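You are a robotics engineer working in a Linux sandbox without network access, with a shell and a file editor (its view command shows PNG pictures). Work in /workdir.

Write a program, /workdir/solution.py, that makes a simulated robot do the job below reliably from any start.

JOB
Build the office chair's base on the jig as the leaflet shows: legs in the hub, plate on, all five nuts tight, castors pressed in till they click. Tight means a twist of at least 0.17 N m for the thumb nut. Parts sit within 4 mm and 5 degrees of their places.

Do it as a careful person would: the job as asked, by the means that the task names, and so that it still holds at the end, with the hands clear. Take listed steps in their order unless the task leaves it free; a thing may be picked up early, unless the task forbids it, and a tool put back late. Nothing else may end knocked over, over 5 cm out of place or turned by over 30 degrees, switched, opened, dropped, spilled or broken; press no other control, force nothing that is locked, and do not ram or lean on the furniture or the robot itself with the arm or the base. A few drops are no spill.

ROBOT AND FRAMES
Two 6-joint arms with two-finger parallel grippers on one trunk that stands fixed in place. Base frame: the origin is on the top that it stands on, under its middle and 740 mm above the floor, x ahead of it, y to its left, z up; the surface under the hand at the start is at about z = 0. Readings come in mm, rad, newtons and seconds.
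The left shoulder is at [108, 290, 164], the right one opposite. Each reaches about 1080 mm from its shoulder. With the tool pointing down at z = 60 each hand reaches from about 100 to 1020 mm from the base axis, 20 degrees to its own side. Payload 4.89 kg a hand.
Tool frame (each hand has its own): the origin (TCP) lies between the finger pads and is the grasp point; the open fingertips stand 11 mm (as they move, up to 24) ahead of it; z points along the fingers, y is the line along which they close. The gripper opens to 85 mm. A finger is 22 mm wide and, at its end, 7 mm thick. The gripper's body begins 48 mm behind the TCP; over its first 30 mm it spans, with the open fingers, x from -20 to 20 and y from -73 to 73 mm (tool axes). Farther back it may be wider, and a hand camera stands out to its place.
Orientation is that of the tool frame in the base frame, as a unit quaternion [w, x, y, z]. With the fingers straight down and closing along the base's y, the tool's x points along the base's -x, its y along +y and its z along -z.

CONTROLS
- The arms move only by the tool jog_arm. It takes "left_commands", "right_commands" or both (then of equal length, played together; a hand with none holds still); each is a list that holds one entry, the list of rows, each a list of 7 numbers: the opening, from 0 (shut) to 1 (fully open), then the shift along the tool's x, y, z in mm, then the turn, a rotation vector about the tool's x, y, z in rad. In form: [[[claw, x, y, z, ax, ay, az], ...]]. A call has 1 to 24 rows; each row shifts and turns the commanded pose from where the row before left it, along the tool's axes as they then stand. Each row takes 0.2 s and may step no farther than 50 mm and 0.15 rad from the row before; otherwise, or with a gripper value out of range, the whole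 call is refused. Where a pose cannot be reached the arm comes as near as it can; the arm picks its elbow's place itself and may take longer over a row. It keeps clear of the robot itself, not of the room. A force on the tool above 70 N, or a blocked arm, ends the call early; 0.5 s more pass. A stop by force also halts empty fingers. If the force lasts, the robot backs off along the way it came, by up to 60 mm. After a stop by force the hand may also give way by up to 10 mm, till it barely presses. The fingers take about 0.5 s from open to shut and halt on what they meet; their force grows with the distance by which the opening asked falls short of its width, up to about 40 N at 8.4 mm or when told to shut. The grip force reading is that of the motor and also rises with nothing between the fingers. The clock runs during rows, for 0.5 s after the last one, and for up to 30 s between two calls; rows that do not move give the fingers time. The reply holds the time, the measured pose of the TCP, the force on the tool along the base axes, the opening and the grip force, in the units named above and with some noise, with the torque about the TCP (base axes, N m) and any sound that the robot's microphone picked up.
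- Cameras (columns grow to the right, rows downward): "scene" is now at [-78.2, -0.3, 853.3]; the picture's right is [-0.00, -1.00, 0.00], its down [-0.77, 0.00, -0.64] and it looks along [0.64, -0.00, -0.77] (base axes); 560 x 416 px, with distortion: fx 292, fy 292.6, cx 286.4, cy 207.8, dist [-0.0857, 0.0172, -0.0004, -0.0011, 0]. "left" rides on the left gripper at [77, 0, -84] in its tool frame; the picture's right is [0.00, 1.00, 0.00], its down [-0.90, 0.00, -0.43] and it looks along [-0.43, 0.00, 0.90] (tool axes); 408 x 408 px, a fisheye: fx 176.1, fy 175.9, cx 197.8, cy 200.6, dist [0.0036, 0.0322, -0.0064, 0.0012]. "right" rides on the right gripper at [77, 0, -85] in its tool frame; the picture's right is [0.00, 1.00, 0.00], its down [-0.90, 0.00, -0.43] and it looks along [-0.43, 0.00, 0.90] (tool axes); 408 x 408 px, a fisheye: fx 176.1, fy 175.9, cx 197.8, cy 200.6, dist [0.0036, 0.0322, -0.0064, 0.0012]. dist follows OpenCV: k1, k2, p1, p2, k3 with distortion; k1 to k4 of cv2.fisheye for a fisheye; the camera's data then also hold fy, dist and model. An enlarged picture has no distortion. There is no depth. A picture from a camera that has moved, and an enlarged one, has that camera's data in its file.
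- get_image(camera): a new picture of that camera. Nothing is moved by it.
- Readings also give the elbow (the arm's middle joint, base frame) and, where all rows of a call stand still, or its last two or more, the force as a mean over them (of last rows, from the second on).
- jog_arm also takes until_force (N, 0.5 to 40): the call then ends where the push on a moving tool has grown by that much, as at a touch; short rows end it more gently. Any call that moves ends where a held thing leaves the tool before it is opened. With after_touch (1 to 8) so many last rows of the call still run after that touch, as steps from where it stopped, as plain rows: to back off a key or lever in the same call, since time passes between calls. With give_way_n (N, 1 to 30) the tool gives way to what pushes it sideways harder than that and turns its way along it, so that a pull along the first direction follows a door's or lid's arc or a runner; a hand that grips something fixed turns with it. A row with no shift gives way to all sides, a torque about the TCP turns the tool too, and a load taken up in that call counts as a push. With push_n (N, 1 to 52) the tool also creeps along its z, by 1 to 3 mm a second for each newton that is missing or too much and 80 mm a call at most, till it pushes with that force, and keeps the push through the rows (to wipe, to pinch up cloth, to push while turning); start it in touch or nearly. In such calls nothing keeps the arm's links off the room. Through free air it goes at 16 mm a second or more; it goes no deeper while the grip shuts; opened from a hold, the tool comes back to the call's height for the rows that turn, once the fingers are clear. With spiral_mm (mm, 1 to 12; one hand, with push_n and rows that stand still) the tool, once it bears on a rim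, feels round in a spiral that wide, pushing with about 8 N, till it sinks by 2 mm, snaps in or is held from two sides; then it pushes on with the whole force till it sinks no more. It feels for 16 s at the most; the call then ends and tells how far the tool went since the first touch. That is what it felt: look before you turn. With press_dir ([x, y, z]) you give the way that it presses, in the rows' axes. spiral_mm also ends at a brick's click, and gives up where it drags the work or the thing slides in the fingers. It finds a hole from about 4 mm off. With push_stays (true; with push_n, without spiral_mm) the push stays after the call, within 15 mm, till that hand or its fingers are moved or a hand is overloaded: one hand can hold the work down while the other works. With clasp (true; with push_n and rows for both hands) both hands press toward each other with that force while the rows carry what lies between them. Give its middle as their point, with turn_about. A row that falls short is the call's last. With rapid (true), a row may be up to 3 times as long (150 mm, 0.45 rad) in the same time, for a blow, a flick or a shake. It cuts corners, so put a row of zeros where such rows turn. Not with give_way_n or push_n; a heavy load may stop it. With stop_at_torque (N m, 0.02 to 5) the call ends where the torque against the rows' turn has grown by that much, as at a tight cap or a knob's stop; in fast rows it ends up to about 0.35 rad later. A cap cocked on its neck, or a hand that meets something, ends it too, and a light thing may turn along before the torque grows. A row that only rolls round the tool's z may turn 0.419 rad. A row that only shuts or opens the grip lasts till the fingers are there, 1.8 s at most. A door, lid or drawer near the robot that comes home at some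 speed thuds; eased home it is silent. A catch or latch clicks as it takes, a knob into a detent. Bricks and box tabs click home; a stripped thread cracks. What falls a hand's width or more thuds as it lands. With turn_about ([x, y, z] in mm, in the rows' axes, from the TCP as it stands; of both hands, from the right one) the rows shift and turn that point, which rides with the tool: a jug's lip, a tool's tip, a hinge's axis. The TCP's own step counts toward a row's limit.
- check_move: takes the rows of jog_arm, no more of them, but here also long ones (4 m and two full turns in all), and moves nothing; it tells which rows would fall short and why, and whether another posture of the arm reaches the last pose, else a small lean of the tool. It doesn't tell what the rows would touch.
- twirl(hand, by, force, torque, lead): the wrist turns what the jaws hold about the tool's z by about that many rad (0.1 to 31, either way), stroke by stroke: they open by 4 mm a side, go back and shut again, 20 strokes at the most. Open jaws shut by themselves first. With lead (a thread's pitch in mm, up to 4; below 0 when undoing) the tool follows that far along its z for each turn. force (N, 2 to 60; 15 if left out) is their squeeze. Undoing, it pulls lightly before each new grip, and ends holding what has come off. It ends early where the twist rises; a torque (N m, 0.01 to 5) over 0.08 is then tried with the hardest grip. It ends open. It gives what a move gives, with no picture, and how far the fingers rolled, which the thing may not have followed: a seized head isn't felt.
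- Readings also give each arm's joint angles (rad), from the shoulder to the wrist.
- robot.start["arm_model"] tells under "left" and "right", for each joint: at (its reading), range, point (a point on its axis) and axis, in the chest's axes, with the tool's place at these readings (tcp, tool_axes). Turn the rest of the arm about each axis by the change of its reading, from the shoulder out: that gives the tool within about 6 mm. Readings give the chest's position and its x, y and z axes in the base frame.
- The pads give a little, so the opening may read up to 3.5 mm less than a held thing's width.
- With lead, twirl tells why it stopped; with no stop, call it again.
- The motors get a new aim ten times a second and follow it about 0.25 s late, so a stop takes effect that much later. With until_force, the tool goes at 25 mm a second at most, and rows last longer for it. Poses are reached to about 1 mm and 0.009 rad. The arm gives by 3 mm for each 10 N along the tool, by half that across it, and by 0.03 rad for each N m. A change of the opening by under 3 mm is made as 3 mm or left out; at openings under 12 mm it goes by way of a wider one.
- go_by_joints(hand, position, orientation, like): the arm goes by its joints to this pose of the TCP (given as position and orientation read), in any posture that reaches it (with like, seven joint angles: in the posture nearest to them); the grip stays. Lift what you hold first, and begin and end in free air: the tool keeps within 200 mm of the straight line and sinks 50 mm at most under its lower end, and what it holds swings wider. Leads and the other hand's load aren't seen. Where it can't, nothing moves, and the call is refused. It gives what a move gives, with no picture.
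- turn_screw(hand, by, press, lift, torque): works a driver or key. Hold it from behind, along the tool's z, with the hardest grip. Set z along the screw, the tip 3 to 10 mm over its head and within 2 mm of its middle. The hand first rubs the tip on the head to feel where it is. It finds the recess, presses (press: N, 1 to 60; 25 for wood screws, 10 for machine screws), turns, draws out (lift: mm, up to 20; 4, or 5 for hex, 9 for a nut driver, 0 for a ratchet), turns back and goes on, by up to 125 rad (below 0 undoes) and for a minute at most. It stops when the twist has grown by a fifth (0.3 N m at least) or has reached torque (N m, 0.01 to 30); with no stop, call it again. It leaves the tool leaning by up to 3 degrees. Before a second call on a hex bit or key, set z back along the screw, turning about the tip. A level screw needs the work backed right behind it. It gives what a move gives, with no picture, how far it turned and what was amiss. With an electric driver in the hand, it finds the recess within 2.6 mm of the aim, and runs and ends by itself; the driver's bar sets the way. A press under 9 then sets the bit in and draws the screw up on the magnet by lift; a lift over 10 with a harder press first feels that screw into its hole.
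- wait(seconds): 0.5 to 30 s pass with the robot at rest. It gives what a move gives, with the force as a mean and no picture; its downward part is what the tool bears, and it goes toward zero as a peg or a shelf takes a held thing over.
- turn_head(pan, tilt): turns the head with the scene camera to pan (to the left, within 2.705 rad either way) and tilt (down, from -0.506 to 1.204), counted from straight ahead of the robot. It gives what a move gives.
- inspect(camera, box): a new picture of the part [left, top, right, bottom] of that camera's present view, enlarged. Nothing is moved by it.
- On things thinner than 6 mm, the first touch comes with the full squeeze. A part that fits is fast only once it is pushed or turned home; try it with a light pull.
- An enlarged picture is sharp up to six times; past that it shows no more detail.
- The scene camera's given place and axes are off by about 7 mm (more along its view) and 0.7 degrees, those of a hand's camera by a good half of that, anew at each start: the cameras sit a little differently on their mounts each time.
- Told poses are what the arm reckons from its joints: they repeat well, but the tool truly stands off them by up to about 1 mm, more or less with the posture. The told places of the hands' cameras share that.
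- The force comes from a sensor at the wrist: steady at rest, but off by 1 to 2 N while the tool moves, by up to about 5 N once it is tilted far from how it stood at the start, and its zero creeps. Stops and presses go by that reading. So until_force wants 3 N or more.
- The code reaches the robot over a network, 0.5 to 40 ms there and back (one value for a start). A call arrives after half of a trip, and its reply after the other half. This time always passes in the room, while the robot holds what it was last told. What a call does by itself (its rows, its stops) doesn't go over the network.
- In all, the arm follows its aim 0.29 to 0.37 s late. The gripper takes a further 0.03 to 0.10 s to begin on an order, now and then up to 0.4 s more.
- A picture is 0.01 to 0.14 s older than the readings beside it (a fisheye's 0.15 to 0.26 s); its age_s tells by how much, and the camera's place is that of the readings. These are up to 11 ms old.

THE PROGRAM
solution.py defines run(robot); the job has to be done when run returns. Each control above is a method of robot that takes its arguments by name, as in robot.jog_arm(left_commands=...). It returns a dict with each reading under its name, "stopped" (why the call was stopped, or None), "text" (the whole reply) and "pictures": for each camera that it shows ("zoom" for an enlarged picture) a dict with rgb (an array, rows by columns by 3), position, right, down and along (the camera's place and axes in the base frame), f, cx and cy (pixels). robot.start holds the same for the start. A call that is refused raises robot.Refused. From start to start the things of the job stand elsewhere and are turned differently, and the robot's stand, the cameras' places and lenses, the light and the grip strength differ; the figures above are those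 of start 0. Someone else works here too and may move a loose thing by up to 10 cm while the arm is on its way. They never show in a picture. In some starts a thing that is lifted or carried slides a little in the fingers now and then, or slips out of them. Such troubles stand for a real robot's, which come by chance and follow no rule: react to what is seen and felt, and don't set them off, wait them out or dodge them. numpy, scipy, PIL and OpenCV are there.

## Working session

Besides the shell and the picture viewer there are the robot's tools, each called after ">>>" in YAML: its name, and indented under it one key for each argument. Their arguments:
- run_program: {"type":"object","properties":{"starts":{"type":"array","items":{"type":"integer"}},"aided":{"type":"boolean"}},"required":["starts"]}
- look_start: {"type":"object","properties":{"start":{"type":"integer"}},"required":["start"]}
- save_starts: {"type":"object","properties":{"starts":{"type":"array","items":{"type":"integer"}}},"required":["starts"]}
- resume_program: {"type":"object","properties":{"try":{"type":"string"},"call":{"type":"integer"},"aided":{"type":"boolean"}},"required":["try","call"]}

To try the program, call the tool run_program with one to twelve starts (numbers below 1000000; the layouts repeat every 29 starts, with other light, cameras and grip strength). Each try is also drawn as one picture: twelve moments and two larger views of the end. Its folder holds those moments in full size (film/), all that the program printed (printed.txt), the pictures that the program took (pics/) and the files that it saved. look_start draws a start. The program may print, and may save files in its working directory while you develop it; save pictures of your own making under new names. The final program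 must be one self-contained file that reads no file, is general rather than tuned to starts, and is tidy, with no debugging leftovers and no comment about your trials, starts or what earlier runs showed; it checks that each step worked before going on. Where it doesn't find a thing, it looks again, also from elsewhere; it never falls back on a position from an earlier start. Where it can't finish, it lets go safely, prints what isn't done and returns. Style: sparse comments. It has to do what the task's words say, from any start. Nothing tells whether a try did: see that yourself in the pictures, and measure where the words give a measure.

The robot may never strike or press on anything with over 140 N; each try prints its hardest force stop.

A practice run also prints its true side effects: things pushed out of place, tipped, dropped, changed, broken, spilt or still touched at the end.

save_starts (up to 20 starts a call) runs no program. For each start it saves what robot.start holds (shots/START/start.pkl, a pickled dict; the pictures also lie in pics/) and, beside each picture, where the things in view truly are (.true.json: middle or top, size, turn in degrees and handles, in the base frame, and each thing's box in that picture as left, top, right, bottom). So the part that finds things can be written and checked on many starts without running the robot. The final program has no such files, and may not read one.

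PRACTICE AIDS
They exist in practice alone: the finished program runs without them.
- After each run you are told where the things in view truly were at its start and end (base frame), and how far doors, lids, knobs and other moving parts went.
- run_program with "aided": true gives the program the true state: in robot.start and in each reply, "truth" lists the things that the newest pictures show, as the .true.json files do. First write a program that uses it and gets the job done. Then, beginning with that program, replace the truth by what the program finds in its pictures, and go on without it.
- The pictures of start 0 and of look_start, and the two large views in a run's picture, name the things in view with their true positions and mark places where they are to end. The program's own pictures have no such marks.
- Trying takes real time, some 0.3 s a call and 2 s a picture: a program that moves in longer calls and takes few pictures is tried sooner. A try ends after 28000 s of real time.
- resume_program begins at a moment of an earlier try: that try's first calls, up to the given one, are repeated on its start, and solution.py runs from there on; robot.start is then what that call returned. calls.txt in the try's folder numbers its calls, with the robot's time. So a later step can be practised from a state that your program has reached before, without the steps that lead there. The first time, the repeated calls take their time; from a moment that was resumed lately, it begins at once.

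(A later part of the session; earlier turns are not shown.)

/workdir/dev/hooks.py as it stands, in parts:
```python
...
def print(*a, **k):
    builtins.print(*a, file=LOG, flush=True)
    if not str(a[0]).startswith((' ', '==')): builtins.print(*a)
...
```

>>> run_program:
  starts: [18,24,27,20,26,48,50,51,54,57,76,82]
  aided: true

```text
start 18: the program ran to its end; ended at 2111 s after 642 calls; force stops 0; side effects: none; picture: runs/050_start18/film.png
truly, at the start (base frame, mm): base leg middle [740.0, -506.0, 17.0], turned 90.0 degrees; base leg middle [660.0, -506.0, 17.0], turned 90.0 degrees; base leg middle [580.0, -506.0, 17.0], turned 90.0 degrees; base leg middle [500.0, -506.0, 17.0], turned 90.0 degrees; base leg middle [420.0, -506.0, 17.0], turned 90.0 degrees; clamp plate middle [773.0, 411.0, 9.0], turned -146.0 degrees; twin-wheel castor middle [816.0, 223.0, 24.0], turned -159.0 degrees; thumb nut middle [563.0, 315.0, 11.0], turned -148.0 degrees; twin-wheel castor middle [491.0, 129.0, 24.0], turned 118.0 degrees; thumb nut middle [584.0, 381.0, 11.0], turned 166.0 degrees; twin-wheel castor middle [796.0, 54.0, 24.0], turned 136.0 degrees; thumb nut middle [373.0, 137.0, 11.0], turned -119.0 degrees; twin-wheel castor middle [736.0, 146.0, 24.0], turned -149.0 degrees; thumb nut middle [239.0, 246.0, 11.0], turned -47.0 degrees; twin-wheel castor middle [384.0, -90.0, 24.0], turned -91.0 degrees; thumb nut middle [482.0, 357.0, 11.0], turned 103.0 degrees
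truly, at the end (base frame, mm): base leg middle [769.0, -106.0, 51.0], turned 0.0 degrees; base leg middle [490.0, -195.0, 51.0], turned -144.0 degrees; base leg middle [664.0, -252.0, 51.0], turned -72.0 degrees; base leg middle [490.0, -14.0, 51.0], turned 144.0 degrees; base leg middle [663.0, 41.0, 51.0], turned 72.0 degrees; clamp plate middle [615.0, -106.0, 71.0], turned 162.0 degrees; twin-wheel castor middle [887.0, -106.0, 102.0], turned 0.0 degrees; thumb nut middle [558.0, -105.0, 76.0], turned -97.0 degrees; twin-wheel castor middle [701.0, -364.0, 102.0], turned -72.0 degrees; thumb nut middle [597.0, -51.0, 76.0], turned -169.0 degrees; twin-wheel castor middle [395.0, -264.0, 102.0], turned -144.0 degrees; thumb nut middle [661.0, -71.0, 76.0], turned 48.0 degrees; twin-wheel castor middle [700.0, 153.0, 102.0], turned 72.0 degrees; thumb nut middle [597.0, -159.0, 76.0], turned 130.0 degrees; twin-wheel castor middle [395.0, 55.0, 102.0], turned 144.0 degrees; thumb nut middle [661.0, -139.0, 76.0], turned 53.0 degrees
The base is built.

start 24: the program ran to its end; ended at 2084 s after 701 calls; force stops 0; side effects: none; picture: runs/050_start24/film.png
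truly, at the start (base frame, mm): base leg middle [790.0, -456.0, 17.0], turned 90.0 degrees; base leg middle [710.0, -456.0, 17.0], turned 90.0 degrees; base leg middle [630.0, -456.0, 17.0], turned 90.0 degrees; base leg middle [550.0, -456.0, 17.0], turned 90.0 degrees; base leg middle [470.0, -456.0, 17.0], turned 90.0 degrees; clamp plate middle [747.0, 418.0, 9.0], turned -63.0 degrees; twin-wheel castor middle [702.0, 337.0, 25.0], turned 40.0 degrees; thumb nut middle [598.0, 500.0, 11.0], turned -105.0 degrees; twin-wheel castor middle [765.0, 227.0, 24.0], turned 33.0 degrees; thumb nut middle [604.0, 449.0, 11.0], turned -25.0 degrees; twin-wheel castor middle [858.0, 133.0, 24.0], turned 90.0 degrees; thumb nut middle [636.0, 217.0, 11.0], turned -178.0 degrees; twin-wheel castor middle [547.0, 265.0, 41.0], turned 65.0 degrees; thumb nut middle [566.0, 186.0, 11.0], turned -98.0 degrees; twin-wheel castor middle [493.0, 372.0, 24.0], turned 36.0 degrees; thumb nut middle [521.0, 165.0, 11.0], turned 159.0 degrees
truly, at the end (base frame, mm): base leg middle [713.0, -201.0, 51.0], turned -72.0 degrees; base leg middle [540.0, 35.0, 51.0], turned 144.0 degrees; base leg middle [541.0, -146.0, 51.0], turned -144.0 degrees; base leg middle [713.0, 91.0, 51.0], turned 72.0 degrees; base leg middle [820.0, -55.0, 51.0], turned 0.0 degrees; clamp plate middle [666.0, -55.0, 70.0], turned 18.0 degrees; twin-wheel castor middle [444.0, 104.0, 102.0], turned 144.0 degrees; thumb nut middle [647.0, -1.0, 75.0], turned 55.0 degrees; twin-wheel castor middle [750.0, -314.0, 102.0], turned -72.0 degrees; thumb nut middle [647.0, -109.0, 75.0], turned 76.0 degrees; twin-wheel castor middle [446.0, -216.0, 102.0], turned -143.0 degrees; thumb nut middle [711.0, -89.0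, 75.0], turned -64.0 degrees; twin-wheel castor middle [938.0, -55.0, 102.0], turned 0.0 degrees; thumb nut middle [608.0, -55.0, 75.0], turned -1.0 degrees; twin-wheel castor middle [750.0, 203.0, 102.0], turned 72.0 degrees; thumb nut middle [711.0, -22.0, 75.0], turned -2.0 degrees
castor 1: the castor has rolled between the fingers
The base is built.

start 27: the program ran to its end; ended at 1896 s after 569 calls; force stops 0; side effects: none; picture: runs/050_start27/film.png
truly, at the start (base frame, mm): base leg middle [740.0, -456.0, 17.0], turned 90.0 degrees; base leg middle [660.0, -456.0, 17.0], turned 90.0 degrees; base leg middle [580.0, -456.0, 17.0], turned 90.0 degrees; base leg middle [500.0, -456.0, 17.0], turned 90.0 degrees; base leg middle [420.0, -456.0, 17.0], turned 90.0 degrees; clamp plate middle [807.0, 433.0, 9.0], turned -178.0 degrees; twin-wheel castor middle [736.0, 260.0, 41.0], turned 94.0 degrees; thumb nut middle [830.0, 224.0, 11.0], turned -180.0 degrees; twin-wheel castor middle [508.0, 334.0, 24.0], turned 58.0 degrees; thumb nut middle [675.0, 518.0, 11.0], turned -163.0 degrees; twin-wheel castor middle [333.0, 457.0, 24.0], turned 96.0 degrees; thumb nut middle [597.0, 363.0, 11.0], turned 116.0 degrees; twin-wheel castor middle [455.0, 208.0, 24.0], turned -50.0 degrees; thumb nut middle [435.0, 497.0, 11.0], turned 97.0 degrees; twin-wheel castor middle [279.0, 306.0, 24.0], turned 81.0 degrees; thumb nut middle [591.0, 515.0, 11.0], turned -89.0 degrees
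truly, at the end (base frame, mm): base leg middle [663.0, -201.0, 51.0], turned -72.0 degrees; base leg middle [490.0, -146.0, 51.0], turned -144.0 degrees; base leg middle [664.0, 91.0, 51.0], turned 72.0 degrees; base leg middle [769.0, -56.0, 51.0], turned -1.0 degrees; base leg middle [490.0, 35.0, 51.0], turned 144.0 degrees; clamp plate middle [615.0, -54.0, 71.0], turned 162.0 degrees; twin-wheel castor middle [699.0, -314.0, 102.0], turned -72.0 degrees; thumb nut middle [597.0, -109.0, 76.0], turned 158.0 degrees; twin-wheel castor middle [394.0, 104.0, 102.0], turned 145.0 degrees; thumb nut middle [661.0, -89.0, 76.0], turned -175.0 degrees; twin-wheel castor middle [701.0, 203.0, 102.0], turned 71.0 degrees; thumb nut middle [597.0, -1.0, 75.0], turned -93.0 degrees; twin-wheel castor middle [394.0, -215.0, 102.0], turned -144.0 degrees; thumb nut middle [661.0, -22.0, 76.0], turned -134.0 degrees; twin-wheel castor middle [887.0, -58.0, 102.0], turned -1.0 degrees; thumb nut middle [558.0, -55.0, 75.0], turned -42.0 degrees
The base is built.

start 20: the program ran to its end; ended at 2136 s after 688 calls; force stops 0; side effects: none; picture: runs/050_start20/film.png
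truly, at the start (base frame, mm): base leg middle [790.0, -406.0, 17.0], turned 90.0 degrees; base leg middle [710.0, -406.0, 17.0], turned 90.0 degrees; base leg middle [630.0, -406.0, 17.0], turned 90.0 degrees; base leg middle [550.0, -406.0, 17.0], turned 90.0 degrees; base leg middle [470.0, -406.0, 17.0], turned 90.0 degrees; clamp plate middle [693.0, 482.0, 9.0], turned -177.0 degrees; twin-wheel castor middle [885.0, 342.0, 24.0], turned -113.0 degrees; thumb nut middle [439.0, 477.0, 11.0], turned 8.0 degrees; twin-wheel castor middle [902.0, 170.0, 24.0], turned 21.0 degrees; thumb nut middle [364.0, 322.0, 11.0], turned -117.0 degrees; twin-wheel castor middle [777.0, 268.0, 24.0], turned -99.0 degrees; thumb nut middle [521.0, 268.0, 11.0], turned 24.0 degrees; twin-wheel castor middle [452.0, 547.0, 24.0], turned 73.0 degrees; thumb nut middle [565.0, 419.0, 11.0], turned -140.0 degrees; twin-wheel castor middle [409.0, 399.0, 24.0], turned -127.0 degrees; thumb nut middle [455.0, 215.0, 11.0], turned 124.0 degrees
truly, at the end (base frame, mm): base leg middle [541.0, -96.0, 51.0], turned -144.0 degrees; base leg middle [541.0, 86.0, 51.0], turned 144.0 degrees; base leg middle [713.0, 141.0, 51.0], turned 72.0 degrees; base leg middle [820.0, -6.0, 51.0], turned 0.0 degrees; base leg middle [712.0, -152.0, 51.0], turned -73.0 degrees; clamp plate middle [665.0, -4.0, 71.0], turned 162.0 degrees; twin-wheel castor middle [750.0, 253.0, 102.0], turned 72.0 degrees; thumb nut middle [711.0, 28.0, 76.0], turned 134.0 degrees; twin-wheel castor middle [446.0, 156.0, 102.0], turned 144.0 degrees; thumb nut middle [647.0, -59.0, 76.0], turned 127.0 degrees; twin-wheel castor middle [938.0, -6.0, 102.0], turned 0.0 degrees; thumb nut middle [608.0, -5.0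, 76.0], turned -103.0 degrees; twin-wheel castor middle [747.0, -264.0, 102.0], turned -72.0 degrees; thumb nut middle [647.0, 49.0, 76.0], turned 66.0 degrees; twin-wheel castor middle [445.0, -166.0, 102.0], turned -144.0 degrees; thumb nut middle [711.0, -39.0, 76.0], turned 139.0 degrees
castor 4: the castor has rolled between the fingers
castor 5: the left hand has lost its load
The base is built.

start 26: the program ran to its end; ended at 2237 s after 743 calls; force stops 0; side effects: none; picture: runs/050_start26/film.png
truly, at the start (base frame, mm): base leg middle [740.0, -406.0, 17.0], turned 90.0 degrees; base leg middle [660.0, -406.0, 17.0], turned 90.0 degrees; base leg middle [580.0, -406.0, 17.0], turned 90.0 degrees; base leg middle [500.0, -406.0, 17.0], turned 90.0 degrees; base leg middle [420.0, -406.0, 17.0], turned 90.0 degrees; clamp plate middle [767.0, 526.0, 9.0], turned 159.0 degrees; twin-wheel castor middle [790.0, 222.0, 24.0], turned -63.0 degrees; thumb nut middle [550.0, 258.0, 11.0], turned 161.0 degrees; twin-wheel castor middle [463.0, 237.0, 24.0], turned 100.0 degrees; thumb nut middle [353.0, 344.0, 11.0], turned 177.0 degrees; twin-wheel castor middle [258.0, 340.0, 24.0], turned -93.0 degrees; thumb nut middle [268.0, 271.0, 11.0], turned -19.0 degrees; twin-wheel castor middle [587.0, 435.0, 24.0], turned 50.0 degrees; thumb nut middle [668.0, 396.0, 11.0], turned -122.0 degrees; twin-wheel castor middle [474.0, 484.0, 24.0], turned 90.0 degrees; thumb nut middle [314.0, 435.0, 11.0], turned 74.0 degrees
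truly, at the end (base frame, mm): base leg middle [663.0, -151.0, 51.0], turned -72.0 degrees; base leg middle [663.0, 142.0, 51.0], turned 72.0 degrees; base leg middle [491.0, 86.0, 51.0], turned 143.0 degrees; base leg middle [491.0, -96.0, 51.0], turned -144.0 degrees; base leg middle [769.0, -6.0, 51.0], turned 0.0 degrees; clamp plate middle [615.0, -6.0, 71.0], turned 90.0 degrees; twin-wheel castor middle [395.0, -165.0, 102.0], turned -144.0 degrees; thumb nut middle [661.0, 29.0, 76.0], turned -160.0 degrees; twin-wheel castor middle [699.0, 254.0, 102.0], turned 72.0 degrees; thumb nut middle [661.0, -39.0, 76.0], turned 149.0 degrees; twin-wheel castor middle [396.0, 157.0, 102.0], turned 144.0 degrees; thumb nut middle [597.0, 49.0, 76.0], turned 66.0 degrees; twin-wheel castor middle [699.0, -264.0, 102.0], turned -72.0 degrees; thumb nut middle [558.0, -5.0, 76.0], turned 52.0 degrees; twin-wheel castor middle [887.0, -6.0, 102.0], turned 0.0 degrees; thumb nut middle [597.0, -59.0, 76.0], turned 109.0 degrees
castor 3: the left arm was stopped: stopped in row 6 (left hand): the held thing left the tool; the commanded pose is now the measured one
castor 5: the castor is no longer where it was
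castor 5: the left arm was stopped: stopped in row 6 (left hand): the held thing left the tool; the commanded pose is now the measured one
The base is built.

start 48: the program ran to its end; ended at 2083 s after 653 calls; force stops 0; side effects: none; picture: runs/050_start48/film.png
truly, at the start (base frame, mm): base leg middle [840.0, -306.0, 17.0], turned 90.0 degrees; base leg middle [760.0, -306.0, 17.0], turned 90.0 degrees; base leg middle [680.0, -306.0, 17.0], turned 90.0 degrees; base leg middle [600.0, -306.0, 17.0], turned 90.0 degrees; base leg middle [520.0, -306.0, 17.0], turned 90.0 degrees; clamp plate middle [872.0, 642.0, 9.0], turned 86.0 degrees; twin-wheel castor middle [945.0, 444.0, 24.0], turned 123.0 degrees; thumb nut middle [826.0, 337.0, 11.0], turned 28.0 degrees; twin-wheel castor middle [935.0, 320.0, 24.0], turned -43.0 degrees; thumb nut middle [575.0, 604.0, 11.0], turned 150.0 degrees; twin-wheel castor middle [665.0, 497.0, 24.0], turned -92.0 degrees; thumb nut middle [612.0, 682.0, 11.0], turned 120.0 degrees; twin-wheel castor middle [476.0, 331.0, 24.0], turned 131.0 degrees; thumb nut middle [547.0, 511.0, 11.0], turned -38.0 degrees; twin-wheel castor middle [410.0, 433.0, 24.0], turned 48.0 degrees; thumb nut middle [576.0, 333.0, 11.0], turned -103.0 degrees
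truly, at the end (base frame, mm): base leg middle [869.0, 96.0, 51.0], turned 1.0 degrees; base leg middle [591.0, 4.0, 51.0], turned -144.0 degrees; base leg middle [762.0, -52.0, 51.0], turned -72.0 degrees; base leg middle [590.0, 185.0, 51.0], turned 144.0 degrees; base leg middle [763.0, 242.0, 51.0], turned 72.0 degrees; clamp plate middle [715.0, 96.0, 71.0], turned 18.0 degrees; twin-wheel castor middle [496.0, -66.0, 102.0], turned -144.0 degrees; thumb nut middle [761.0, 129.0, 76.0], turned -23.0 degrees; twin-wheel castor middle [799.0, 354.0, 102.0], turned 72.0 degrees; thumb nut middle [697.0, 149.0, 76.0], turned -14.0 degrees; twin-wheel castor middle [987.0, 97.0, 102.0], turned 1.0 degrees; thumb nut middle [697.0, 41.0, 76.0], turned 23.0 degrees; twin-wheel castor middle [495.0, 254.0, 102.0], turned 144.0 degrees; thumb nut middle [761.0, 61.0, 76.0], turned -173.0 degrees; twin-wheel castor middle [798.0, -164.0, 102.0], turned -72.0 degrees; thumb nut middle [658.0, 95.0, 76.0], turned 148.0 degrees
The base is built.

start 50: the program ran to its end; ended at 2318 s after 748 calls; force stops 0; side effects: none; picture: runs/050_start50/film.png
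truly, at the start (base frame, mm): base leg middle [740.0, -456.0, 17.0], turned 90.0 degrees; base leg middle [660.0, -456.0, 17.0], turned 90.0 degrees; base leg middle [580.0, -456.0, 17.0], turned 90.0 degrees; base leg middle [500.0, -456.0, 17.0], turned 90.0 degrees; base leg middle [420.0, -456.0, 17.0], turned 90.0 degrees; clamp plate middle [802.0, 471.0, 9.0], turned -76.0 degrees; twin-wheel castor middle [445.0, 226.0, 24.0], turned 28.0 degrees; thumb nut middle [838.0, 181.0, 11.0], turned -74.0 degrees; twin-wheel castor middle [630.0, 211.0, 24.0], turned 121.0 degrees; thumb nut middle [650.0, 356.0, 11.0], turned -60.0 degrees; twin-wheel castor middle [636.0, 514.0, 24.0], turned 57.0 degrees; thumb nut middle [832.0, 237.0, 11.0], turned -160.0 degrees; twin-wheel castor middle [742.0, 191.0, 24.0], turned 48.0 degrees; thumb nut middle [676.0, 434.0, 11.0], turned 42.0 degrees; twin-wheel castor middle [535.0, 201.0, 24.0], turned -167.0 degrees; thumb nut middle [527.0, 427.0, 11.0], turned 49.0 degrees
truly, at the end (base frame, mm): base leg middle [661.0, 92.0, 51.0], turned 73.0 degrees; base leg middle [490.0, 36.0, 51.0], turned 144.0 degrees; base leg middle [490.0, -146.0, 51.0], turned -144.0 degrees; base leg middle [663.0, -201.0, 51.0], turned -72.0 degrees; base leg middle [769.0, -55.0, 51.0], turned 0.0 degrees; clamp plate middle [615.0, -56.0, 71.0], turned -126.0 degrees; twin-wheel castor middle [696.0, 205.0, 102.0], turned 72.0 degrees; thumb nut middle [597.0, -109.0, 76.0], turned 170.0 degrees; twin-wheel castor middle [394.0, 105.0, 102.0], turned 144.0 degrees; thumb nut middle [661.0, -22.0, 76.0], turned -42.0 degrees; twin-wheel castor middle [887.0, -56.0, 102.0], turned -1.0 degrees; thumb nut middle [597.0, -1.0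, 76.0], turned -20.0 degrees; twin-wheel castor middle [395.0, -215.0, 102.0], turned -144.0 degrees; thumb nut middle [661.0, -89.0, 76.0], turned 97.0 degrees; twin-wheel castor middle [700.0, -313.0, 102.0], turned -72.0 degrees; thumb nut middle [558.0, -55.0, 76.0], turned 43.0 degrees
thumb nut 3: the thumb nut is no longer where it was
castor 2: the left arm was stopped: stopped in row 9 (left hand): the held thing left the tool; the commanded pose is now the measured one
castor 2: the left arm was stopped: stopped in row 5 (left hand): the held thing left the tool; the commanded pose is now the measured one
castor 5: the left arm was stopped: stopped in row 20 (left hand): the held thing left the tool; the commanded pose is now the measured one
The base is built.

start 51: the program ran to its end; ended at 2051 s after 630 calls; force stops 0; side effects: none; picture: runs/050_start51/film.png
truly, at the start (base frame, mm): base leg middle [890.0, -406.0, 17.0], turned 90.0 degrees; base leg middle [810.0, -406.0, 17.0], turned 90.0 degrees; base leg middle [730.0, -406.0, 17.0], turned 90.0 degrees; base leg middle [650.0, -406.0, 17.0], turned 90.0 degrees; base leg middle [570.0, -406.0, 17.0], turned 90.0 degrees; clamp plate middle [909.0, 535.0, 9.0], turned -82.0 degrees; twin-wheel castor middle [989.0, 345.0, 24.0], turned 51.0 degrees; thumb nut middle [793.0, 253.0, 11.0], turned -5.0 degrees; twin-wheel castor middle [710.0, 195.0, 27.0], turned -75.0 degrees; thumb nut middle [893.0, 254.0, 11.0], turned -35.0 degrees; twin-wheel castor middle [629.0, 511.0, 24.0], turned 57.0 degrees; thumb nut middle [701.0, 287.0, 11.0], turned -116.0 degrees; twin-wheel castor middle [513.0, 472.0, 24.0], turned 8.0 degrees; thumb nut middle [387.0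, 308.0, 11.0], turned -107.0 degrees; twin-wheel castor middle [735.0, 403.0, 24.0], turned 81.0 degrees; thumb nut middle [592.0, 206.0, 11.0], turned -63.0 degrees
truly, at the end (base frame, mm): base leg middle [920.0, -5.0, 51.0], turned 0.0 degrees; base leg middle [812.0, -152.0, 51.0], turned -72.0 degrees; base leg middle [640.0, -96.0, 51.0], turned -144.0 degrees; base leg middle [641.0, 85.0, 51.0], turned 144.0 degrees; base leg middle [812.0, 141.0, 51.0], turned 72.0 degrees; clamp plate middle [766.0, -5.0, 71.0], turned -126.0 degrees; twin-wheel castor middle [545.0, 155.0, 102.0], turned 144.0 degrees; thumb nut middle [747.0, -59.0, 76.0], turned 170.0 degrees; twin-wheel castor middle [1038.0, -4.0, 102.0], turned 0.0 degrees; thumb nut middle [708.0, -5.0, 76.0], turned -175.0 degrees; twin-wheel castor middle [848.0, 254.0, 102.0], turned 72.0 degrees; thumb nut middle [747.0, 49.0, 76.0], turned -152.0 degrees; twin-wheel castor middle [848.0, -264.0, 102.0], turned -72.0 degrees; thumb nut middle [811.0, -39.0, 76.0], turned 116.0 degrees; twin-wheel castor middle [544.0, -165.0, 102.0], turned -144.0 degrees; thumb nut middle [811.0, 28.0, 76.0], turned 41.0 degrees
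The base is built.

start 54: the program ran to its end; ended at 2146 s after 647 calls; force stops 0; side effects: none; picture: runs/050_start54/film.png
truly, at the start (base frame, mm): base leg middle [890.0, -406.0, 17.0], turned 90.0 degrees; base leg middle [810.0, -406.0, 17.0], turned 90.0 degrees; base leg middle [730.0, -406.0, 17.0], turned 90.0 degrees; base leg middle [650.0, -406.0, 17.0], turned 90.0 degrees; base leg middle [570.0, -406.0, 17.0], turned 90.0 degrees; clamp plate middle [902.0, 545.0, 9.0], turned -97.0 degrees; twin-wheel castor middle [957.0, 157.0, 24.0], turned -179.0 degrees; thumb nut middle [726.0, 251.0, 11.0], turned 51.0 degrees; twin-wheel castor middle [882.0, 273.0, 24.0], turned -131.0 degrees; thumb nut middle [638.0, 480.0, 11.0], turned -174.0 degrees; twin-wheel castor middle [871.0, 417.0, 24.0], turned 88.0 degrees; thumb nut middle [969.0, 339.0, 11.0], turned -10.0 degrees; twin-wheel castor middle [550.0, 470.0, 24.0], turned 50.0 degrees; thumb nut middle [627.0, 191.0, 11.0], turned 112.0 degrees; twin-wheel castor middle [420.0, 260.0, 24.0], turned -76.0 degrees; thumb nut middle [791.0, 556.0, 11.0], turned -5.0 degrees
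truly, at the end (base frame, mm): base leg middle [640.0, -96.0, 51.0], turned -144.0 degrees; base leg middle [920.0, -5.0, 51.0], turned 0.0 degrees; base leg middle [814.0, -151.0, 51.0], turned -71.0 degrees; base leg middle [640.0, 86.0, 51.0], turned 144.0 degrees; base leg middle [814.0, 142.0, 51.0], turned 72.0 degrees; clamp plate middle [766.0, -5.0, 71.0], turned -126.0 degrees; twin-wheel castor middle [545.0, -166.0, 102.0], turned -144.0 degrees; thumb nut middle [708.0, -5.0, 76.0], turned 54.0 degrees; twin-wheel castor middle [851.0, 254.0, 102.0], turned 72.0 degrees; thumb nut middle [747.0, 49.0, 76.0], turned -168.0 degrees; twin-wheel castor middle [1038.0, -6.0, 102.0], turned -2.0 degrees; thumb nut middle [747.0, -59.0, 76.0], turned 158.0 degrees; twin-wheel castor middle [851.0, -263.0, 102.0], turned -72.0 degrees; thumb nut middle [811.0, 29.0, 76.0], turned 30.0 degrees; twin-wheel castor middle [545.0, 156.0, 102.0], turned 144.0 degrees; thumb nut middle [811.0, -39.0, 76.0], turned 112.0 degrees
castor 1: the left arm was stopped: stopped in row 14 (left hand): the held thing left the tool; the commanded pose is now the measured one
The base is built.

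start 57: the program ran to its end; ended at 2183 s after 650 calls; force stops 0; side effects: none; picture: runs/050_start57/film.png
truly, at the start (base frame, mm): base leg middle [740.0, -306.0, 17.0], turned 90.0 degrees; base leg middle [660.0, -306.0, 17.0], turned 90.0 degrees; base leg middle [580.0, -306.0, 17.0], turned 90.0 degrees; base leg middle [500.0, -306.0, 17.0], turned 90.0 degrees; base leg middle [420.0, -306.0, 17.0], turned 90.0 degrees; clamp plate middle [789.0, 571.0, 9.0], turned -80.0 degrees; twin-wheel castor middle [528.0, 330.0, 24.0], turned 174.0 degrees; thumb nut middle [469.0, 645.0, 11.0], turned -64.0 degrees; twin-wheel castor middle [710.0, 369.0, 24.0], turned -129.0 degrees; thumb nut middle [610.0, 513.0, 11.0], turned -26.0 degrees; twin-wheel castor middle [822.0, 361.0, 24.0], turned 156.0 degrees; thumb nut middle [263.0, 320.0, 11.0], turned -128.0 degrees; twin-wheel castor middle [427.0, 315.0, 24.0], turned 134.0 degrees; thumb nut middle [484.0, 536.0, 11.0], turned -41.0 degrees; twin-wheel castor middle [272.0, 510.0, 24.0], turned 67.0 degrees; thumb nut middle [550.0, 550.0, 11.0], turned -63.0 degrees
truly, at the end (base frame, mm): base leg middle [663.0, -51.0, 51.0], turned -72.0 degrees; base leg middle [490.0, 185.0, 51.0], turned 144.0 degrees; base leg middle [663.0, 241.0, 51.0], turned 72.0 degrees; base leg middle [491.0, 4.0, 51.0], turned -144.0 degrees; base leg middle [769.0, 94.0, 51.0], turned 0.0 degrees; clamp plate middle [615.0, 96.0, 71.0], turned -126.0 degrees; twin-wheel castor middle [887.0, 93.0, 102.0], turned 0.0 degrees; thumb nut middle [558.0, 95.0, 76.0], turned -163.0 degrees; twin-wheel castor middle [396.0, -67.0, 102.0], turned -143.0 degrees; thumb nut middle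 [661.0, 61.0, 76.0], turned -130.0 degrees; twin-wheel castor middle [700.0, -163.0, 102.0], turned -72.0 degrees; thumb nut middle [597.0, 41.0, 76.0], turned 175.0 degrees; twin-wheel castor middle [699.0, 354.0, 102.0], turned 72.0 degrees; thumb nut middle [597.0, 149.0, 76.0], turned 103.0 degrees; twin-wheel castor middle [395.0, 255.0, 102.0], turned 144.0 degrees; thumb nut middle [661.0, 129.0, 76.0], turned 11.0 degrees
leg 4: the left arm was stopped: stopped in row 5 (left hand): the held thing left the tool; the commanded pose is now the measured one
The base is built.

start 76: the program ran to its end; ended at 2310 s after 707 calls; force stops 0; side effects: none; picture: runs/050_start76/film.png
truly, at the start (base frame, mm): base leg middle [740.0, -506.0, 17.0], turned 90.0 degrees; base leg middle [660.0, -506.0, 17.0], turned 90.0 degrees; base leg middle [580.0, -506.0, 17.0], turned 90.0 degrees; base leg middle [500.0, -506.0, 17.0], turned 90.0 degrees; base leg middle [420.0, -506.0, 17.0], turned 90.0 degrees; clamp plate middle [773.0, 411.0, 9.0], turned -146.0 degrees; twin-wheel castor middle [816.0, 223.0, 24.0], turned -159.0 degrees; thumb nut middle [563.0, 314.0, 11.0], turned -148.0 degrees; twin-wheel castor middle [491.0, 129.0, 24.0], turned 118.0 degrees; thumb nut middle [584.0, 380.0, 11.0], turned 166.0 degrees; twin-wheel castor middle [796.0, 54.0, 24.0], turned 136.0 degrees; thumb nut middle [373.0, 137.0, 11.0], turned -119.0 degrees; twin-wheel castor middle [736.0, 146.0, 24.0], turned -149.0 degrees; thumb nut middle [239.0, 246.0, 11.0], turned -47.0 degrees; twin-wheel castor middle [383.0, -90.0, 24.0], turned -91.0 degrees; thumb nut middle [483.0, 356.0, 11.0], turned 103.0 degrees
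truly, at the end (base frame, mm): base leg middle [769.0, -106.0, 51.0], turned 0.0 degrees; base leg middle [491.0, -196.0, 51.0], turned -144.0 degrees; base leg middle [661.0, -252.0, 51.0], turned -73.0 degrees; base leg middle [491.0, -14.0, 51.0], turned 144.0 degrees; base leg middle [664.0, 41.0, 51.0], turned 71.0 degrees; clamp plate middle [614.0, -105.0, 71.0], turned 162.0 degrees; twin-wheel castor middle [396.0, -266.0, 102.0], turned -144.0 degrees; thumb nut middle [558.0, -105.0, 76.0], turned -3.0 degrees; twin-wheel castor middle [696.0, -365.0, 102.0], turned -72.0 degrees; thumb nut middle [597.0, -51.0, 76.0], turned 102.0 degrees; twin-wheel castor middle [701.0, 153.0, 102.0], turned 72.0 degrees; thumb nut middle [661.0, -72.0, 76.0], turned 28.0 degrees; twin-wheel castor middle [887.0, -106.0, 102.0], turned 1.0 degrees; thumb nut middle [597.0, -159.0, 76.0], turned 175.0 degrees; twin-wheel castor middle [395.0, 56.0, 102.0], turned 144.0 degrees; thumb nut middle [661.0, -139.0, 76.0], turned 82.0 degrees
castor 1: the right arm was stopped: stopped in row 7 (right hand): the held thing left the tool; the commanded pose is now the measured one
The base is built.

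start 82: the program ran to its end; ended at 2055 s after 646 calls; force stops 0; side effects: none; picture: runs/050_start82/film.png
truly, at the start (base frame, mm): base leg middle [790.0, -456.0, 17.0], turned 90.0 degrees; base leg middle [710.0, -456.0, 17.0], turned 90.0 degrees; base leg middle [630.0, -456.0, 17.0], turned 90.0 degrees; base leg middle [550.0, -456.0, 17.0], turned 90.0 degrees; base leg middle [470.0, -456.0, 17.0], turned 90.0 degrees; clamp plate middle [747.0, 418.0, 9.0], turned -63.0 degrees; twin-wheel castor middle [702.0, 337.0, 25.0], turned 40.0 degrees; thumb nut middle [598.0, 500.0, 11.0], turned -105.0 degrees; twin-wheel castor middle [765.0, 227.0, 24.0], turned 33.0 degrees; thumb nut middle [604.0, 449.0, 11.0], turned -25.0 degrees; twin-wheel castor middle [858.0, 133.0, 24.0], turned 90.0 degrees; thumb nut middle [636.0, 217.0, 11.0], turned -178.0 degrees; twin-wheel castor middle [547.0, 265.0, 41.0], turned 65.0 degrees; thumb nut middle [566.0, 186.0, 11.0], turned -98.0 degrees; twin-wheel castor middle [493.0, 372.0, 24.0], turned 36.0 degrees; thumb nut middle [521.0, 165.0, 11.0], turned 159.0 degrees
truly, at the end (base frame, mm): base leg middle [713.0, -202.0, 51.0], turned -72.0 degrees; base leg middle [541.0, 36.0, 51.0], turned 144.0 degrees; base leg middle [819.0, -56.0, 51.0], turned 0.0 degrees; base leg middle [713.0, 91.0, 51.0], turned 72.0 degrees; base leg middle [541.0, -146.0, 51.0], turned -144.0 degrees; clamp plate middle [666.0, -55.0, 70.0], turned -126.0 degrees; twin-wheel castor middle [445.0, 105.0, 102.0], turned 144.0 degrees; thumb nut middle [647.0, -109.0, 75.0], turned 77.0 degrees; twin-wheel castor middle [749.0, -314.0, 102.0], turned -72.0 degrees; thumb nut middle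 [647.0, -1.0, 75.0], turned 144.0 degrees; twin-wheel castor middle [445.0, -215.0, 102.0], turned -144.0 degrees; thumb nut middle [608.0, -55.0, 75.0], turned 176.0 degrees; twin-wheel castor middle [937.0, -56.0, 102.0], turned 0.0 degrees; thumb nut middle [711.0, -22.0, 75.0], turned -7.0 degrees; twin-wheel castor middle [749.0, 203.0, 102.0], turned 72.0 degrees; thumb nut middle [711.0, -89.0, 75.0], turned -98.0 degrees
leg 4: the right arm was stopped: stopped in row 10 (right hand): the held thing left the tool; the commanded pose is now the measured one
The base is built.
```

```bash
cd /workdir/runs; for s in 20 26 50 54 57 76 82 24; do echo "=== $s"; grep -n -B7 -E "^(castor|leg|thumb nut|clamp plate) ?[0-9]?: " 050_start$s/log.txt | grep -E "take|grip|^[0-9]+:|stopped|fitted" | cut -c1-250; done
```

```text
=== 20
422-  take #548 left castor at [409.4 399.2  24.9] cost 11.3 w 53.5 g [15.2 34.8 43.3] ypr [-125.5  -45.2 -134.8] to seat [ 460.4 -153.7   82.7] ypr [-84.   0.   0.]
424-    grip #552 w=53.1 F=[-0.2, -0.2, 2.0] T=[0.11, 0.11, 0.02] None
429:castor 4: the castor has rolled between the fingers
477-  take #631 left castor at [868.7 457.4  24.5] cost 4.2 w 57 g [20.  4. 36.] ypr [ 90.  30. 180.] to seat [460.6 143.9  82.7] ypr [144.   0.   0.]
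479-    grip #636 w=57.3 F=[-1.3, 1.1, 2.9] T=[0.17, -0.04, 0.12] None
483-    #637 t=2028.6 jog_arm {'until_force': 14} p=[867.9, 476.5, 74.6] F=[-1.3, 0.8, 2.0] w=0.0 g=36.8 ['stopped in row 11 (left hand): the held thing left the tool']
484:castor 5: the left hand has lost its load
=== 26
451-    grip #532 w=57.3 F=[-0.1, -0.8, 0.1] T=[0.07, -0.06, -0.07] None
456-    #534 t=1751.6 jog_arm {} p=[479.9, 241.1, 177.4] F=[-0.8, 0.0, 0.3] w=0.0 g=39.6 ['stopped in row 6 (left hand): the held thing left the tool']
457:castor 3: the left arm was stopped: stopped in row 6 (left hand): the held thing left the tool; the commanded pose is now the measured one
544-  take #635 left castor at [258.3 341.1  25.1] cost 14.3 w 57 g [20.  7. 25.] ypr [ 90. -60.   0.] to table [448.9 502.4  24. ] ypr [ 0.  0. 90.]
547:castor 5: the castor is no longer where it was
557-  take #646 left castor at [231.6 388.7  25.2] cost 15.7 w 57 g [20.   5.7 23.3] ypr [ 90. -45.   0.] to table [448.9 502.4  24. ] ypr [ 0.  0. 90.]
559-    grip #650 w=57.3 F=[-0.3, -0.3, 0.1] T=[0.02, -0.04, -0.04] None
562-    #652 t=2011.3 jog_arm {} p=[309.9, 411.2, 80.1] F=[-0.5, -0.5, 0.8] w=0.0 g=39.6 ['stopped in row 6 (left hand): the held thing left the tool']
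563:castor 5: the left arm was stopped: stopped in row 6 (left hand): the held thing left the tool; the commanded pose is now the measured one
=== 50
238-  take #306 left thumb nut at [676.4 435.3   9.1] cost 0.4 w 24 g [-0.  -0.  31.7] ypr [-112.5    0.  -180. ] to seat [660.5 -88.6  70.3] ypr [39.  0.  0.]
243:thumb nut 3: the thumb nut is no longer where it was
381-    grip #492 w=57.1 F=[0.8, -0.9, -0.7] T=[0.07, 0.12, -0.01] None
386-    #494 t=1757.4 jog_arm {} p=[591.5, 313.5, 178.2] F=[0.4, 0.7, -1.3] w=0.0 g=38.4 ['heard: thud', 'stopped in row 9 (left hand): the held thing left the tool']
387:castor 2: the left arm was stopped: stopped in row 9 (left hand): the held thing left the tool; the commanded pose is now the measured one
398-    grip #507 w=49.1 F=[-1.5, 0.1, 4.1] T=[-0.15, -0.1, 0.01] None
403-    #509 t=1788.6 jog_arm {} p=[535.1, 232.3, 165.4] F=[-1.6, 0.1, -0.4] w=0.0 g=37.2 ['stopped in row 5 (left hand): the held thing left the tool']
404:castor 2: the left arm was stopped: stopped in row 5 (left hand): the held thing left the tool; the commanded pose is now the measured one
540-    grip #680 w=53.1 F=[-1.0, 0.0, 0.7] T=[0.12, -0.09, 0.09] None
545-    #683 t=2176.6 jog_arm {} p=[458.3, 138.4, 176.1] F=[-0.6, 0.1, 0.1] w=0.0 g=34.4 ['heard: thud', 'stopped in row 20 (left hand): the held thing left the tool']
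546:castor 5: the left arm was stopped: stopped in row 20 (left hand): the held thing left the tool; the commanded pose is now the measured one
=== 54
314-  take #426 left castor at [871.1 417.3  24.6] cost 17.3 w 57 g [20.  8. 29.] ypr [-90.  90.   0.] to table [896.6 491.2  24. ] ypr [-120.    0.   90.]
316-    grip #431 w=57.2 F=[-0.7, -1.1, 4.0] T=[0.07, -0.05, -0.01] None
319-    #433 t=1653.7 jog_arm {} p=[870.3, 458.1, 82.9] F=[-0.1, -1.0, 0.4] w=0.0 g=30.0 ['stopped in row 14 (left hand): the held thing left the tool']
320:castor 1: the left arm was stopped: stopped in row 14 (left hand): the held thing left the tool; the commanded pose is now the measured one
=== 57
140-  take #192 left leg at [ 500.  -305.2   17.7] cost 2.0 w 47.3 g [116.1   0.    0.3] ypr [180. -20. 180.] to seat [615.3  95.3  62. ] ypr [-144.    0.    0.]
142-    grip #199 w=47.6 F=[-0.7, -0.4, -0.4] T=[-0.06, -0.1, 0.1] None
145-    #202 t=487.4 jog_arm {} p=[584.7, -81.9, 346.1] F=[-1.0, 0.3, -1.5] w=0.0 g=34.2 ['heard: thud', 'stopped in row 5 (left hand): the held thing left the tool']
146:leg 4: the left arm was stopped: stopped in row 5 (left hand): the held thing left the tool; the commanded pose is now the measured one
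=== 76
325-  take #424 right castor at [383.6 -89.5  24.8] cost 1.4 w 57 g [20.   7.8 26.9] ypr [ 90. -75.  -0.] to table [ 448.3 -397.4   24. ] ypr [ 0.  0. 90.]
327-    grip #428 w=57.1 F=[-0.6, -0.2, 2.2] T=[0.02, -0.17, -0.01] None
330-    #431 t=1622.0 jog_arm {} p=[471.5, -425.5, 84.0] F=[-0.4, -0.6, 2.3] w=0.0 g=33.5 ['heard: thud', 'stopped in row 7 (right hand): the held thing left the tool']
331:castor 1: the right arm was stopped: stopped in row 7 (right hand): the held thing left the tool; the commanded pose is now the measured one
=== 82
121-  take #165 right leg at [ 470.4 -456.    18. ] cost 2.1 w 47.3 g [112.   0.   1.] ypr [  0.   0. 180.] to seat [664.9 -55.1  62. ] ypr [-144.    0.    0.]
123-    grip #169 w=47.1 F=[-0.3, 0.2, -0.4] T=[-0.03, -0.01, 0.02] None
126-    #171 t=371.1 jog_arm {} p=[494.9, -417.8, 143.7] F=[-0.9, 0.2, -0.5] w=0.0 g=39.4 ['heard: thud', 'stopped in row 10 (right hand): the held thing left the tool']
127:leg 4: the right arm was stopped: stopped in row 10 (right hand): the held thing left the tool; the commanded pose is now the measured one
=== 24
354-  take #445 left castor at [547.3 263.   41.8] cost 8.4 w 53.5 g [11.6 21.  49.6] ypr [ 90.   0. 150.] to seat [919.  -55.6  82.7] ypr [-0.  0.  0.]
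356-    grip #449 w=49.3 F=[-0.9, -0.9, 3.3] T=[0.33, 0.06, 0.07] None
361:castor 1: the castor has rolled between the fingers
```

```bash
cd /workdir/dev; cat src/g_grasps.py; grep -n "CASTOR" src/c_models.py
```

```text
# ---------------------------------------------------------------- grasps and plans

REGRASP_COST = 6.0
FLATS = 48.0


@dataclass(eq=False)
class Grasp:
    pose: np.ndarray
    width: float
    cost: float


def pinches(contact, width, reach, tilt, cost=0.0, turned_cost=0.0):
    """The two grasps, half a turn apart, that close along the y of contact with the fingertips reach beyond it."""
    pose = contact @ turn("y", tilt) @ shift(z=reach - fingertip(width))
    return [Grasp(pose, width, cost), Grasp(pose @ turn("z", 180), width, cost + turned_cost)]


def leg_grasps():
    for x, z, width, cost in ((112, -11, 47.3, 0), (135, -8, 45.4, 1), (158, -5, 43.4, 3)):
        for tilt in range(-50, 60, 10):
            yield from pinches(shift(x, 0, z) @ DOWN, width, 10, tilt, cost + abs(tilt) / 25, turned_cost=2)
    for (roll, width), tilt in itertools.product(((90, 37.5), (-90, 37.5), (180, 46.3)), (-55, -45, -30, 0, 30, 45)):
        yield from pinches(shift(124, 0, -14.3) @ turn("y", -6.9) @ turn("x", roll) @ DOWN, width, 10, tilt, 1)
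    yield from pinches(shift(245, 0, 4) @ DOWN, 35.6, 12, 90, 1)


def plate_grasps():
    for angle, tilt in itertools.product(range(0, 180, 18), range(-48, 60, 12)):
        reach = (5.7 - 11 * np.sin(np.radians(abs(tilt)))) / np.cos(np.radians(tilt))
        yield from pinches(turn("z", angle) @ shift(z=10) @ DOWN, 55, reach, tilt, abs(tilt) / 12 + (tilt / 30) ** 4)


def nut_grasps():
    for angle, tilt in itertools.product(np.arange(0, 180, 22.5), (0, -20, 20, -40, 40, -55, 55, -90, 90, 180)):
        cost = 0.5 * (tilt != 0) + 0.5 * (angle % 45 == 0)
        yield from pinches(turn("z", angle) @ shift(z=15) @ DOWN, 24, 8 if tilt == 0 else 3, tilt, cost)
    for angle, tilt in itertools.product(np.arange(0, 180, 22.5), (-125, 125)):
        yield from pinches(turn("z", angle) @ shift(z=6.6) @ DOWN, 24, 5.5, tilt, 1)
    for angle, aside in itertools.product(range(0, 180, 15), (-5, 5)):
        yield from pinches(turn("z", angle) @ shift(aside, 0, 15) @ DOWN, 24, 1, 0, 4)


def castor_grasps():
    for tilt in range(-180, 180, 15):
        yield from pinches(shift(12, 0, 35) @ DOWN, FLATS, 14, tilt, turned_cost=1)
        yield from pinches(shift(20, 0, 29) @ turn("z", 90) @ DOWN, 57, 12, tilt, 1)
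        for slope in (35, 55, 80):
            yield from pinches(shift(*AXLE) @ turn("y", slope) @ shift(1.75) @ turn("z", 90) @ DOWN, 53.5, 12, tilt, 2.5)
    for tilt in (-55, -50):
        yield from pinches(shift(12, 0, 35) @ DOWN, FLATS, 14, tilt, turned_cost=1)
    for slope, tilt in itertools.product(range(0, 165, 15), (-90, 90)):
        yield from pinches(shift(*AXLE) @ turn("y", slope) @ shift(1.75) @ turn("z", 90) @ DOWN, 53.5, -8, tilt, 4)
    for slope, side, tilt in itertools.product((-60, -45, -30, 90), (-1, 1), (0, 30, 55, 125, 150, 180)):
        yield from pinches(shift(*AXLE) @ turn("y", slope) @ shift(0, 21 * side) @ turn("z", 90) @ DOWN, 53.5, 4, side * tilt, 6)


def leaflet_grasps():
    for y, tilt in itertools.product(range(-160, 161, 40), (-30, 0, 30)):
        yield from pinches(shift(-152.5, y, 263) @ turn("y", -30.2) @ turn("z", 90) @ DOWN, 26, 25, tilt, abs(y) / 50 + abs(tilt) / 30)


def fitting(shape, grasps):
    """Those grasps in which the opened hand keeps clear of the part itself."""
    part = [Thing(shape, np.eye(4))]
    return [grasp for grasp in grasps if all(
        gap(placed(grasp.pose @ shift(z=-back), hand_balls(grasp.width + PLAY)), part).min() > 0.9 for back in (0, 12, 25))]


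GRASPS = {shape: fitting(shape, grasps()) for shape, grasps in (
    (LEG, leg_grasps), (PLATE, plate_grasps), (NUT, nut_grasps), (CASTOR, castor_grasps), (LEAFLET, leaflet_grasps))}
Place = namedtuple("Place", "pose base cost", defaults=(None, 0.0))
Move = namedtuple("Move", "cost thing arm grasp place")
Drag = namedtuple("Drag", "gain arm tool step")


def without(things, unwanted):
    return [thing for thing in things if thing is not unwanted]


def awkwardness(arm, shape, poses, grasps, things):
    """For each pose of a part and each grasp, the cost of taking it from there or of putting it there."""
    tools = np.array(poses)[:, None] @ np.array([grasp.pose for grasp in grasps]).reshape(-1, 4, 4)
    slant = 180 - lean(tools)
    gaps = np.where(slant < 78, 8.0, -np.inf)
    widths = np.broadcast_to([grasp.width for grasp in grasps], gaps.shape)
    roll = np.zeros(gaps.shape)
    for back, up in ((0, 0), (BACK, 0), (0, BACK), (BACK / 2, 0), (0, BACK / 2)):
        for width in np.unique(widths):
            chosen = (widths == width) & (gaps > 0.5)
            if chosen.any():
                moved = shift(z=up) @ tools[chosen] @ shift(z=-back)
                gaps[chosen] = np.minimum(gaps[chosen], arm.clearance(moved, width + PLAY, things, most=8.0))
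                roll[chosen] = np.maximum(roll[chosen], abs(arm.solve(moved)[0][:, 5]))
    chosen = np.nonzero(gaps > 0.5)
    links = arm.balls(arm.solve(tools[chosen])[0])
    links[..., :3] = carry(inv(poses)[chosen[0]], links[..., :3])
    to_part = gap(links.reshape(-1, 4), [Thing(shape, np.eye(4))], 28.0).reshape(links.shape[:2])
    gaps[chosen] = np.minimum(gaps[chosen], to_part.min(1) / 2 - 6)
    return np.where((gaps > 0.5) & (roll < 2.96), (slant / 40) ** 2 + 10 / gaps.clip(0.5) - 1.25 + 8 * (roll - 2.55).clip(0), np.inf)


def best_drag(bench, part):
    """The drag that opens the part to most grasps: how many more, the arm, its pose on the part's top and the step."""
    arms, things, grasps = bench.arms, without(bench.things, part), GRASPS[part.shape]
    skin = placed(shift(z=3) @ part.pose, part.shape.skin())
    top = shift(*part.centre[:2], tops(part.centre[None], [part])[0])
    tools = np.array([top @ turn("z", angle) @ turn("y", tilt) @ turn("z", roll) @ DOWN @ shift(z=-fingertip(0) - tilt / 7)
                      for tilt in (0, 25, 50) for angle in range(0, 360, 30) for roll in (0, 90, 180, 270)[:4 if tilt else 1]])
    now = sum(np.isfinite(awkwardness(arm, part.shape, [part.pose], grasps, things)).sum() for arm in arms)
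    best = Drag(0, None, None, None)
    for angle, distance in itertools.product(range(0, 360, 30), (25, 50, 80)):
        step = carry(turn("z", angle), (distance, 0, 0))
        steps = between(np.eye(4), shift(*step), np.linspace(0, 1, 7))
        margin = (carry(inv(bench.jig.pose), part.centre + step)[:2, None] - TABLE) * (1, -1)
        if margin.min() < 40 or gap(placed(steps, skin).reshape(-1, 4), things).min() < min(0, gap(skin, things).min()) - 1.5:
            continue
        gain = sum(np.isfinite(awkwardness(arm, part.shape, [steps[-1] @ part.pose], grasps, things)).sum() for arm in arms) - now
        for arm in arms:
            poses = np.vstack([steps[:, None] @ tools, steps[::6, None] @ tools @ shift(z=-BACK)])
            if gain > best.gain:
                room = arm.clearance(poses.reshape(-1, 4, 4), 0, things, most=6.0).reshape(poses.shape[:2]).min(0)
                if room.max() > 2.5:
                    best = Drag(gain, arm, tools[np.argmax(room + lean(tools) / 20 - 99 * (room <= 2.5))], step)
    return best


def plan(arms, things, parts, goals, stops, dislikes):
    """The first move of the cheapest way to get one of the parts to a goal; it may be taken anew at the stops."""
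    shape, places = parts[0].shape, goals + stops
    grasps = GRASPS[shape]
    own = np.array([[grasp.cost + dislikes[arm, grasp] for grasp in grasps] for arm in arms])
    take = own + [[awkwardness(arm, shape, [part.pose], grasps, without(things, part))[0] for arm in arms] for part in parts]
    put = np.full((len(places), *own.shape), np.inf)
    for k, arm in enumerate(arms):
        useful = np.flatnonzero((take[:, k].min(0) < np.inf) | bool(stops and take.min() < np.inf))
        put[:, k, useful] = awkwardness(arm, shape, [place.pose for place in places], [grasps[g] for g in useful],
                                        things if len(parts) > 1 else without(things, parts[0]))
    put += np.array([place.cost for place in places])[:, None, None]
    onward = np.r_[np.zeros(len(goals)), np.full(len(stops), np.inf)]
    for _ in range(3):
        in_hand = (put + onward[:, None, None]).min(0)
        onward[len(goals):] = (put[len(goals):] + own + in_hand).min((1, 2)) + REGRASP_COST
    costs = take[:, None] + put + onward[:, None, None]
    t, p, k, g = np.unravel_index(np.argmin(costs), costs.shape)
    return Move(costs[t, p, k, g], parts[t], arms[k], grasps[g], places[p])
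130:LEG, PLATE, NUT, CASTOR = leg_shape(), plate_shape(), nut_shape(), castor_shape()
```

```bash
cd /workdir/runs; grep -cE "inspect|get_image" 049_start18/calls.txt; ls 049_start18/pics/*.png | wc -l; python3 - <<'E'
import glob,json,os
for s in (18,24,27):
    calls=[l.split() for l in open(f'049_start{s}/calls.txt')]
    pc=[c for c in calls if c[3] in('inspect','get_image')]
    ps=sorted(glob.glob(f'049_start{s}/pics/*.png'))
    print(s,len(pc),len(ps))
    print([os.path.basename(p) for p in ps[:12]], [c[0] for c in pc[:12]])
E
```

```text
182
185
18 182 185
['000_left.png', '000_right.png', '000_scene.png', '004_right.png', '008_left.png', '012_zoom.png', '015_zoom.png', '017_zoom.png', '020_zoom.png', '022_zoom.png', '024_zoom.png', '027_zoom.png'] ['3', '6', '9', '11', '13', '15', '17', '19', '21', '23', '28', '30']
24 207 210
['000_left.png', '000_right.png', '000_scene.png', '004_right.png', '008_left.png', '012_zoom.png', '015_zoom.png', '017_zoom.png', '020_zoom.png', '022_zoom.png', '024_zoom.png', '027_zoom.png'] ['3', '6', '9', '11', '13', '15', '17', '19', '21', '23', '27', '29']
27 171 174
['000_left.png', '000_right.png', '000_scene.png', '004_right.png', '008_left.png', '012_zoom.png', '015_zoom.png', '017_zoom.png', '020_zoom.png', '022_zoom.png', '024_zoom.png', '027_zoom.png'] ['3', '6', '9', '11', '13', '15', '17', '19', '21', '23', '27', '29']
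```

```bash
cd /workdir/runs; cat > /workdir/dev/t70.py <<'E'
import glob,json,os,sys
from PIL import Image, ImageDraw
def load(run):
    calls=[l.split() for l in open(f'/workdir/runs/{run}/calls.txt')]
    pc=[c for c in calls if c[3] in('inspect','get_image')]
    ps=sorted(glob.glob(f'/workdir/runs/{run}/pics/*.png'))[3:]
    return calls,{int(c[0]):p for c,p in zip(pc,ps)}
def sheet(items,size=400,cols=3):
    W=Image.new('RGB',(cols*size,size*((len(items)+cols-1)//cols)))
    for i,(lab,p) in enumerate(items):
        im=Image.open(p).convert('RGB').resize((size,size)); ImageDraw.Draw(im).text((4,4),lab,fill=(255,255,0))
        W.paste(im,(size*(i%cols),size*(i//cols)))
    W.save('/workdir/pics/m.png')
E
cd /workdir/dev; python3 - <<'E'
from t70 import *
for s in (18,24,27):
    calls,P=load(f'049_start{s}')
    # pattern: inspect, jog x4, jog, get_image
    names=''.join({'inspect':'i','get_image':'g','jog_arm':'j','twirl':'t'}.get(c[3],'?') for c in calls)
    import re
    print(s,[(m.start()+1, [c[1] for c in calls[m.start():m.end()]]) for m in re.finditer('ijjjjjg',names)])
E
```

```text
18 [(98, ['200.0', '203.1', '204.1', '206.2', '211.2', '214.3', '214.3']), (281, ['800.0', '803.0', '804.1', '805.2', '807.2', '809.7', '809.8'])]
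24 [(95, ['186.4', '189.3', '190.4', '192.4', '197.2', '201.2', '201.3']), (355, ['1146.1', '1148.9', '1150.0', '1151.0', '1153.0', '1155.4', '1155.5']), (554, ['1842.6', '1843.6', '1846.8', '1847.8', '1849.8', '1853.6', '1853.6'])]
27 [(213, ['475.5', '478.4', '479.7', '481.0', '483.1', '487.0', '487.0'])]
```

```bash
cd /workdir/dev; python3 - <<'E'
from t70 import *
items=[]
for s,n in ((18,281),(24,355),(27,213)):
    calls,P=load(f'049_start{s}')
    ks=sorted(P); i=ks.index(n)
    items+=[(f'{s} #{k}',P[k]) for k in (ks[i-1],ks[i],ks[i+1],ks[i+2])]
sheet(items,330,4)
E
```

```text
(no output)
```

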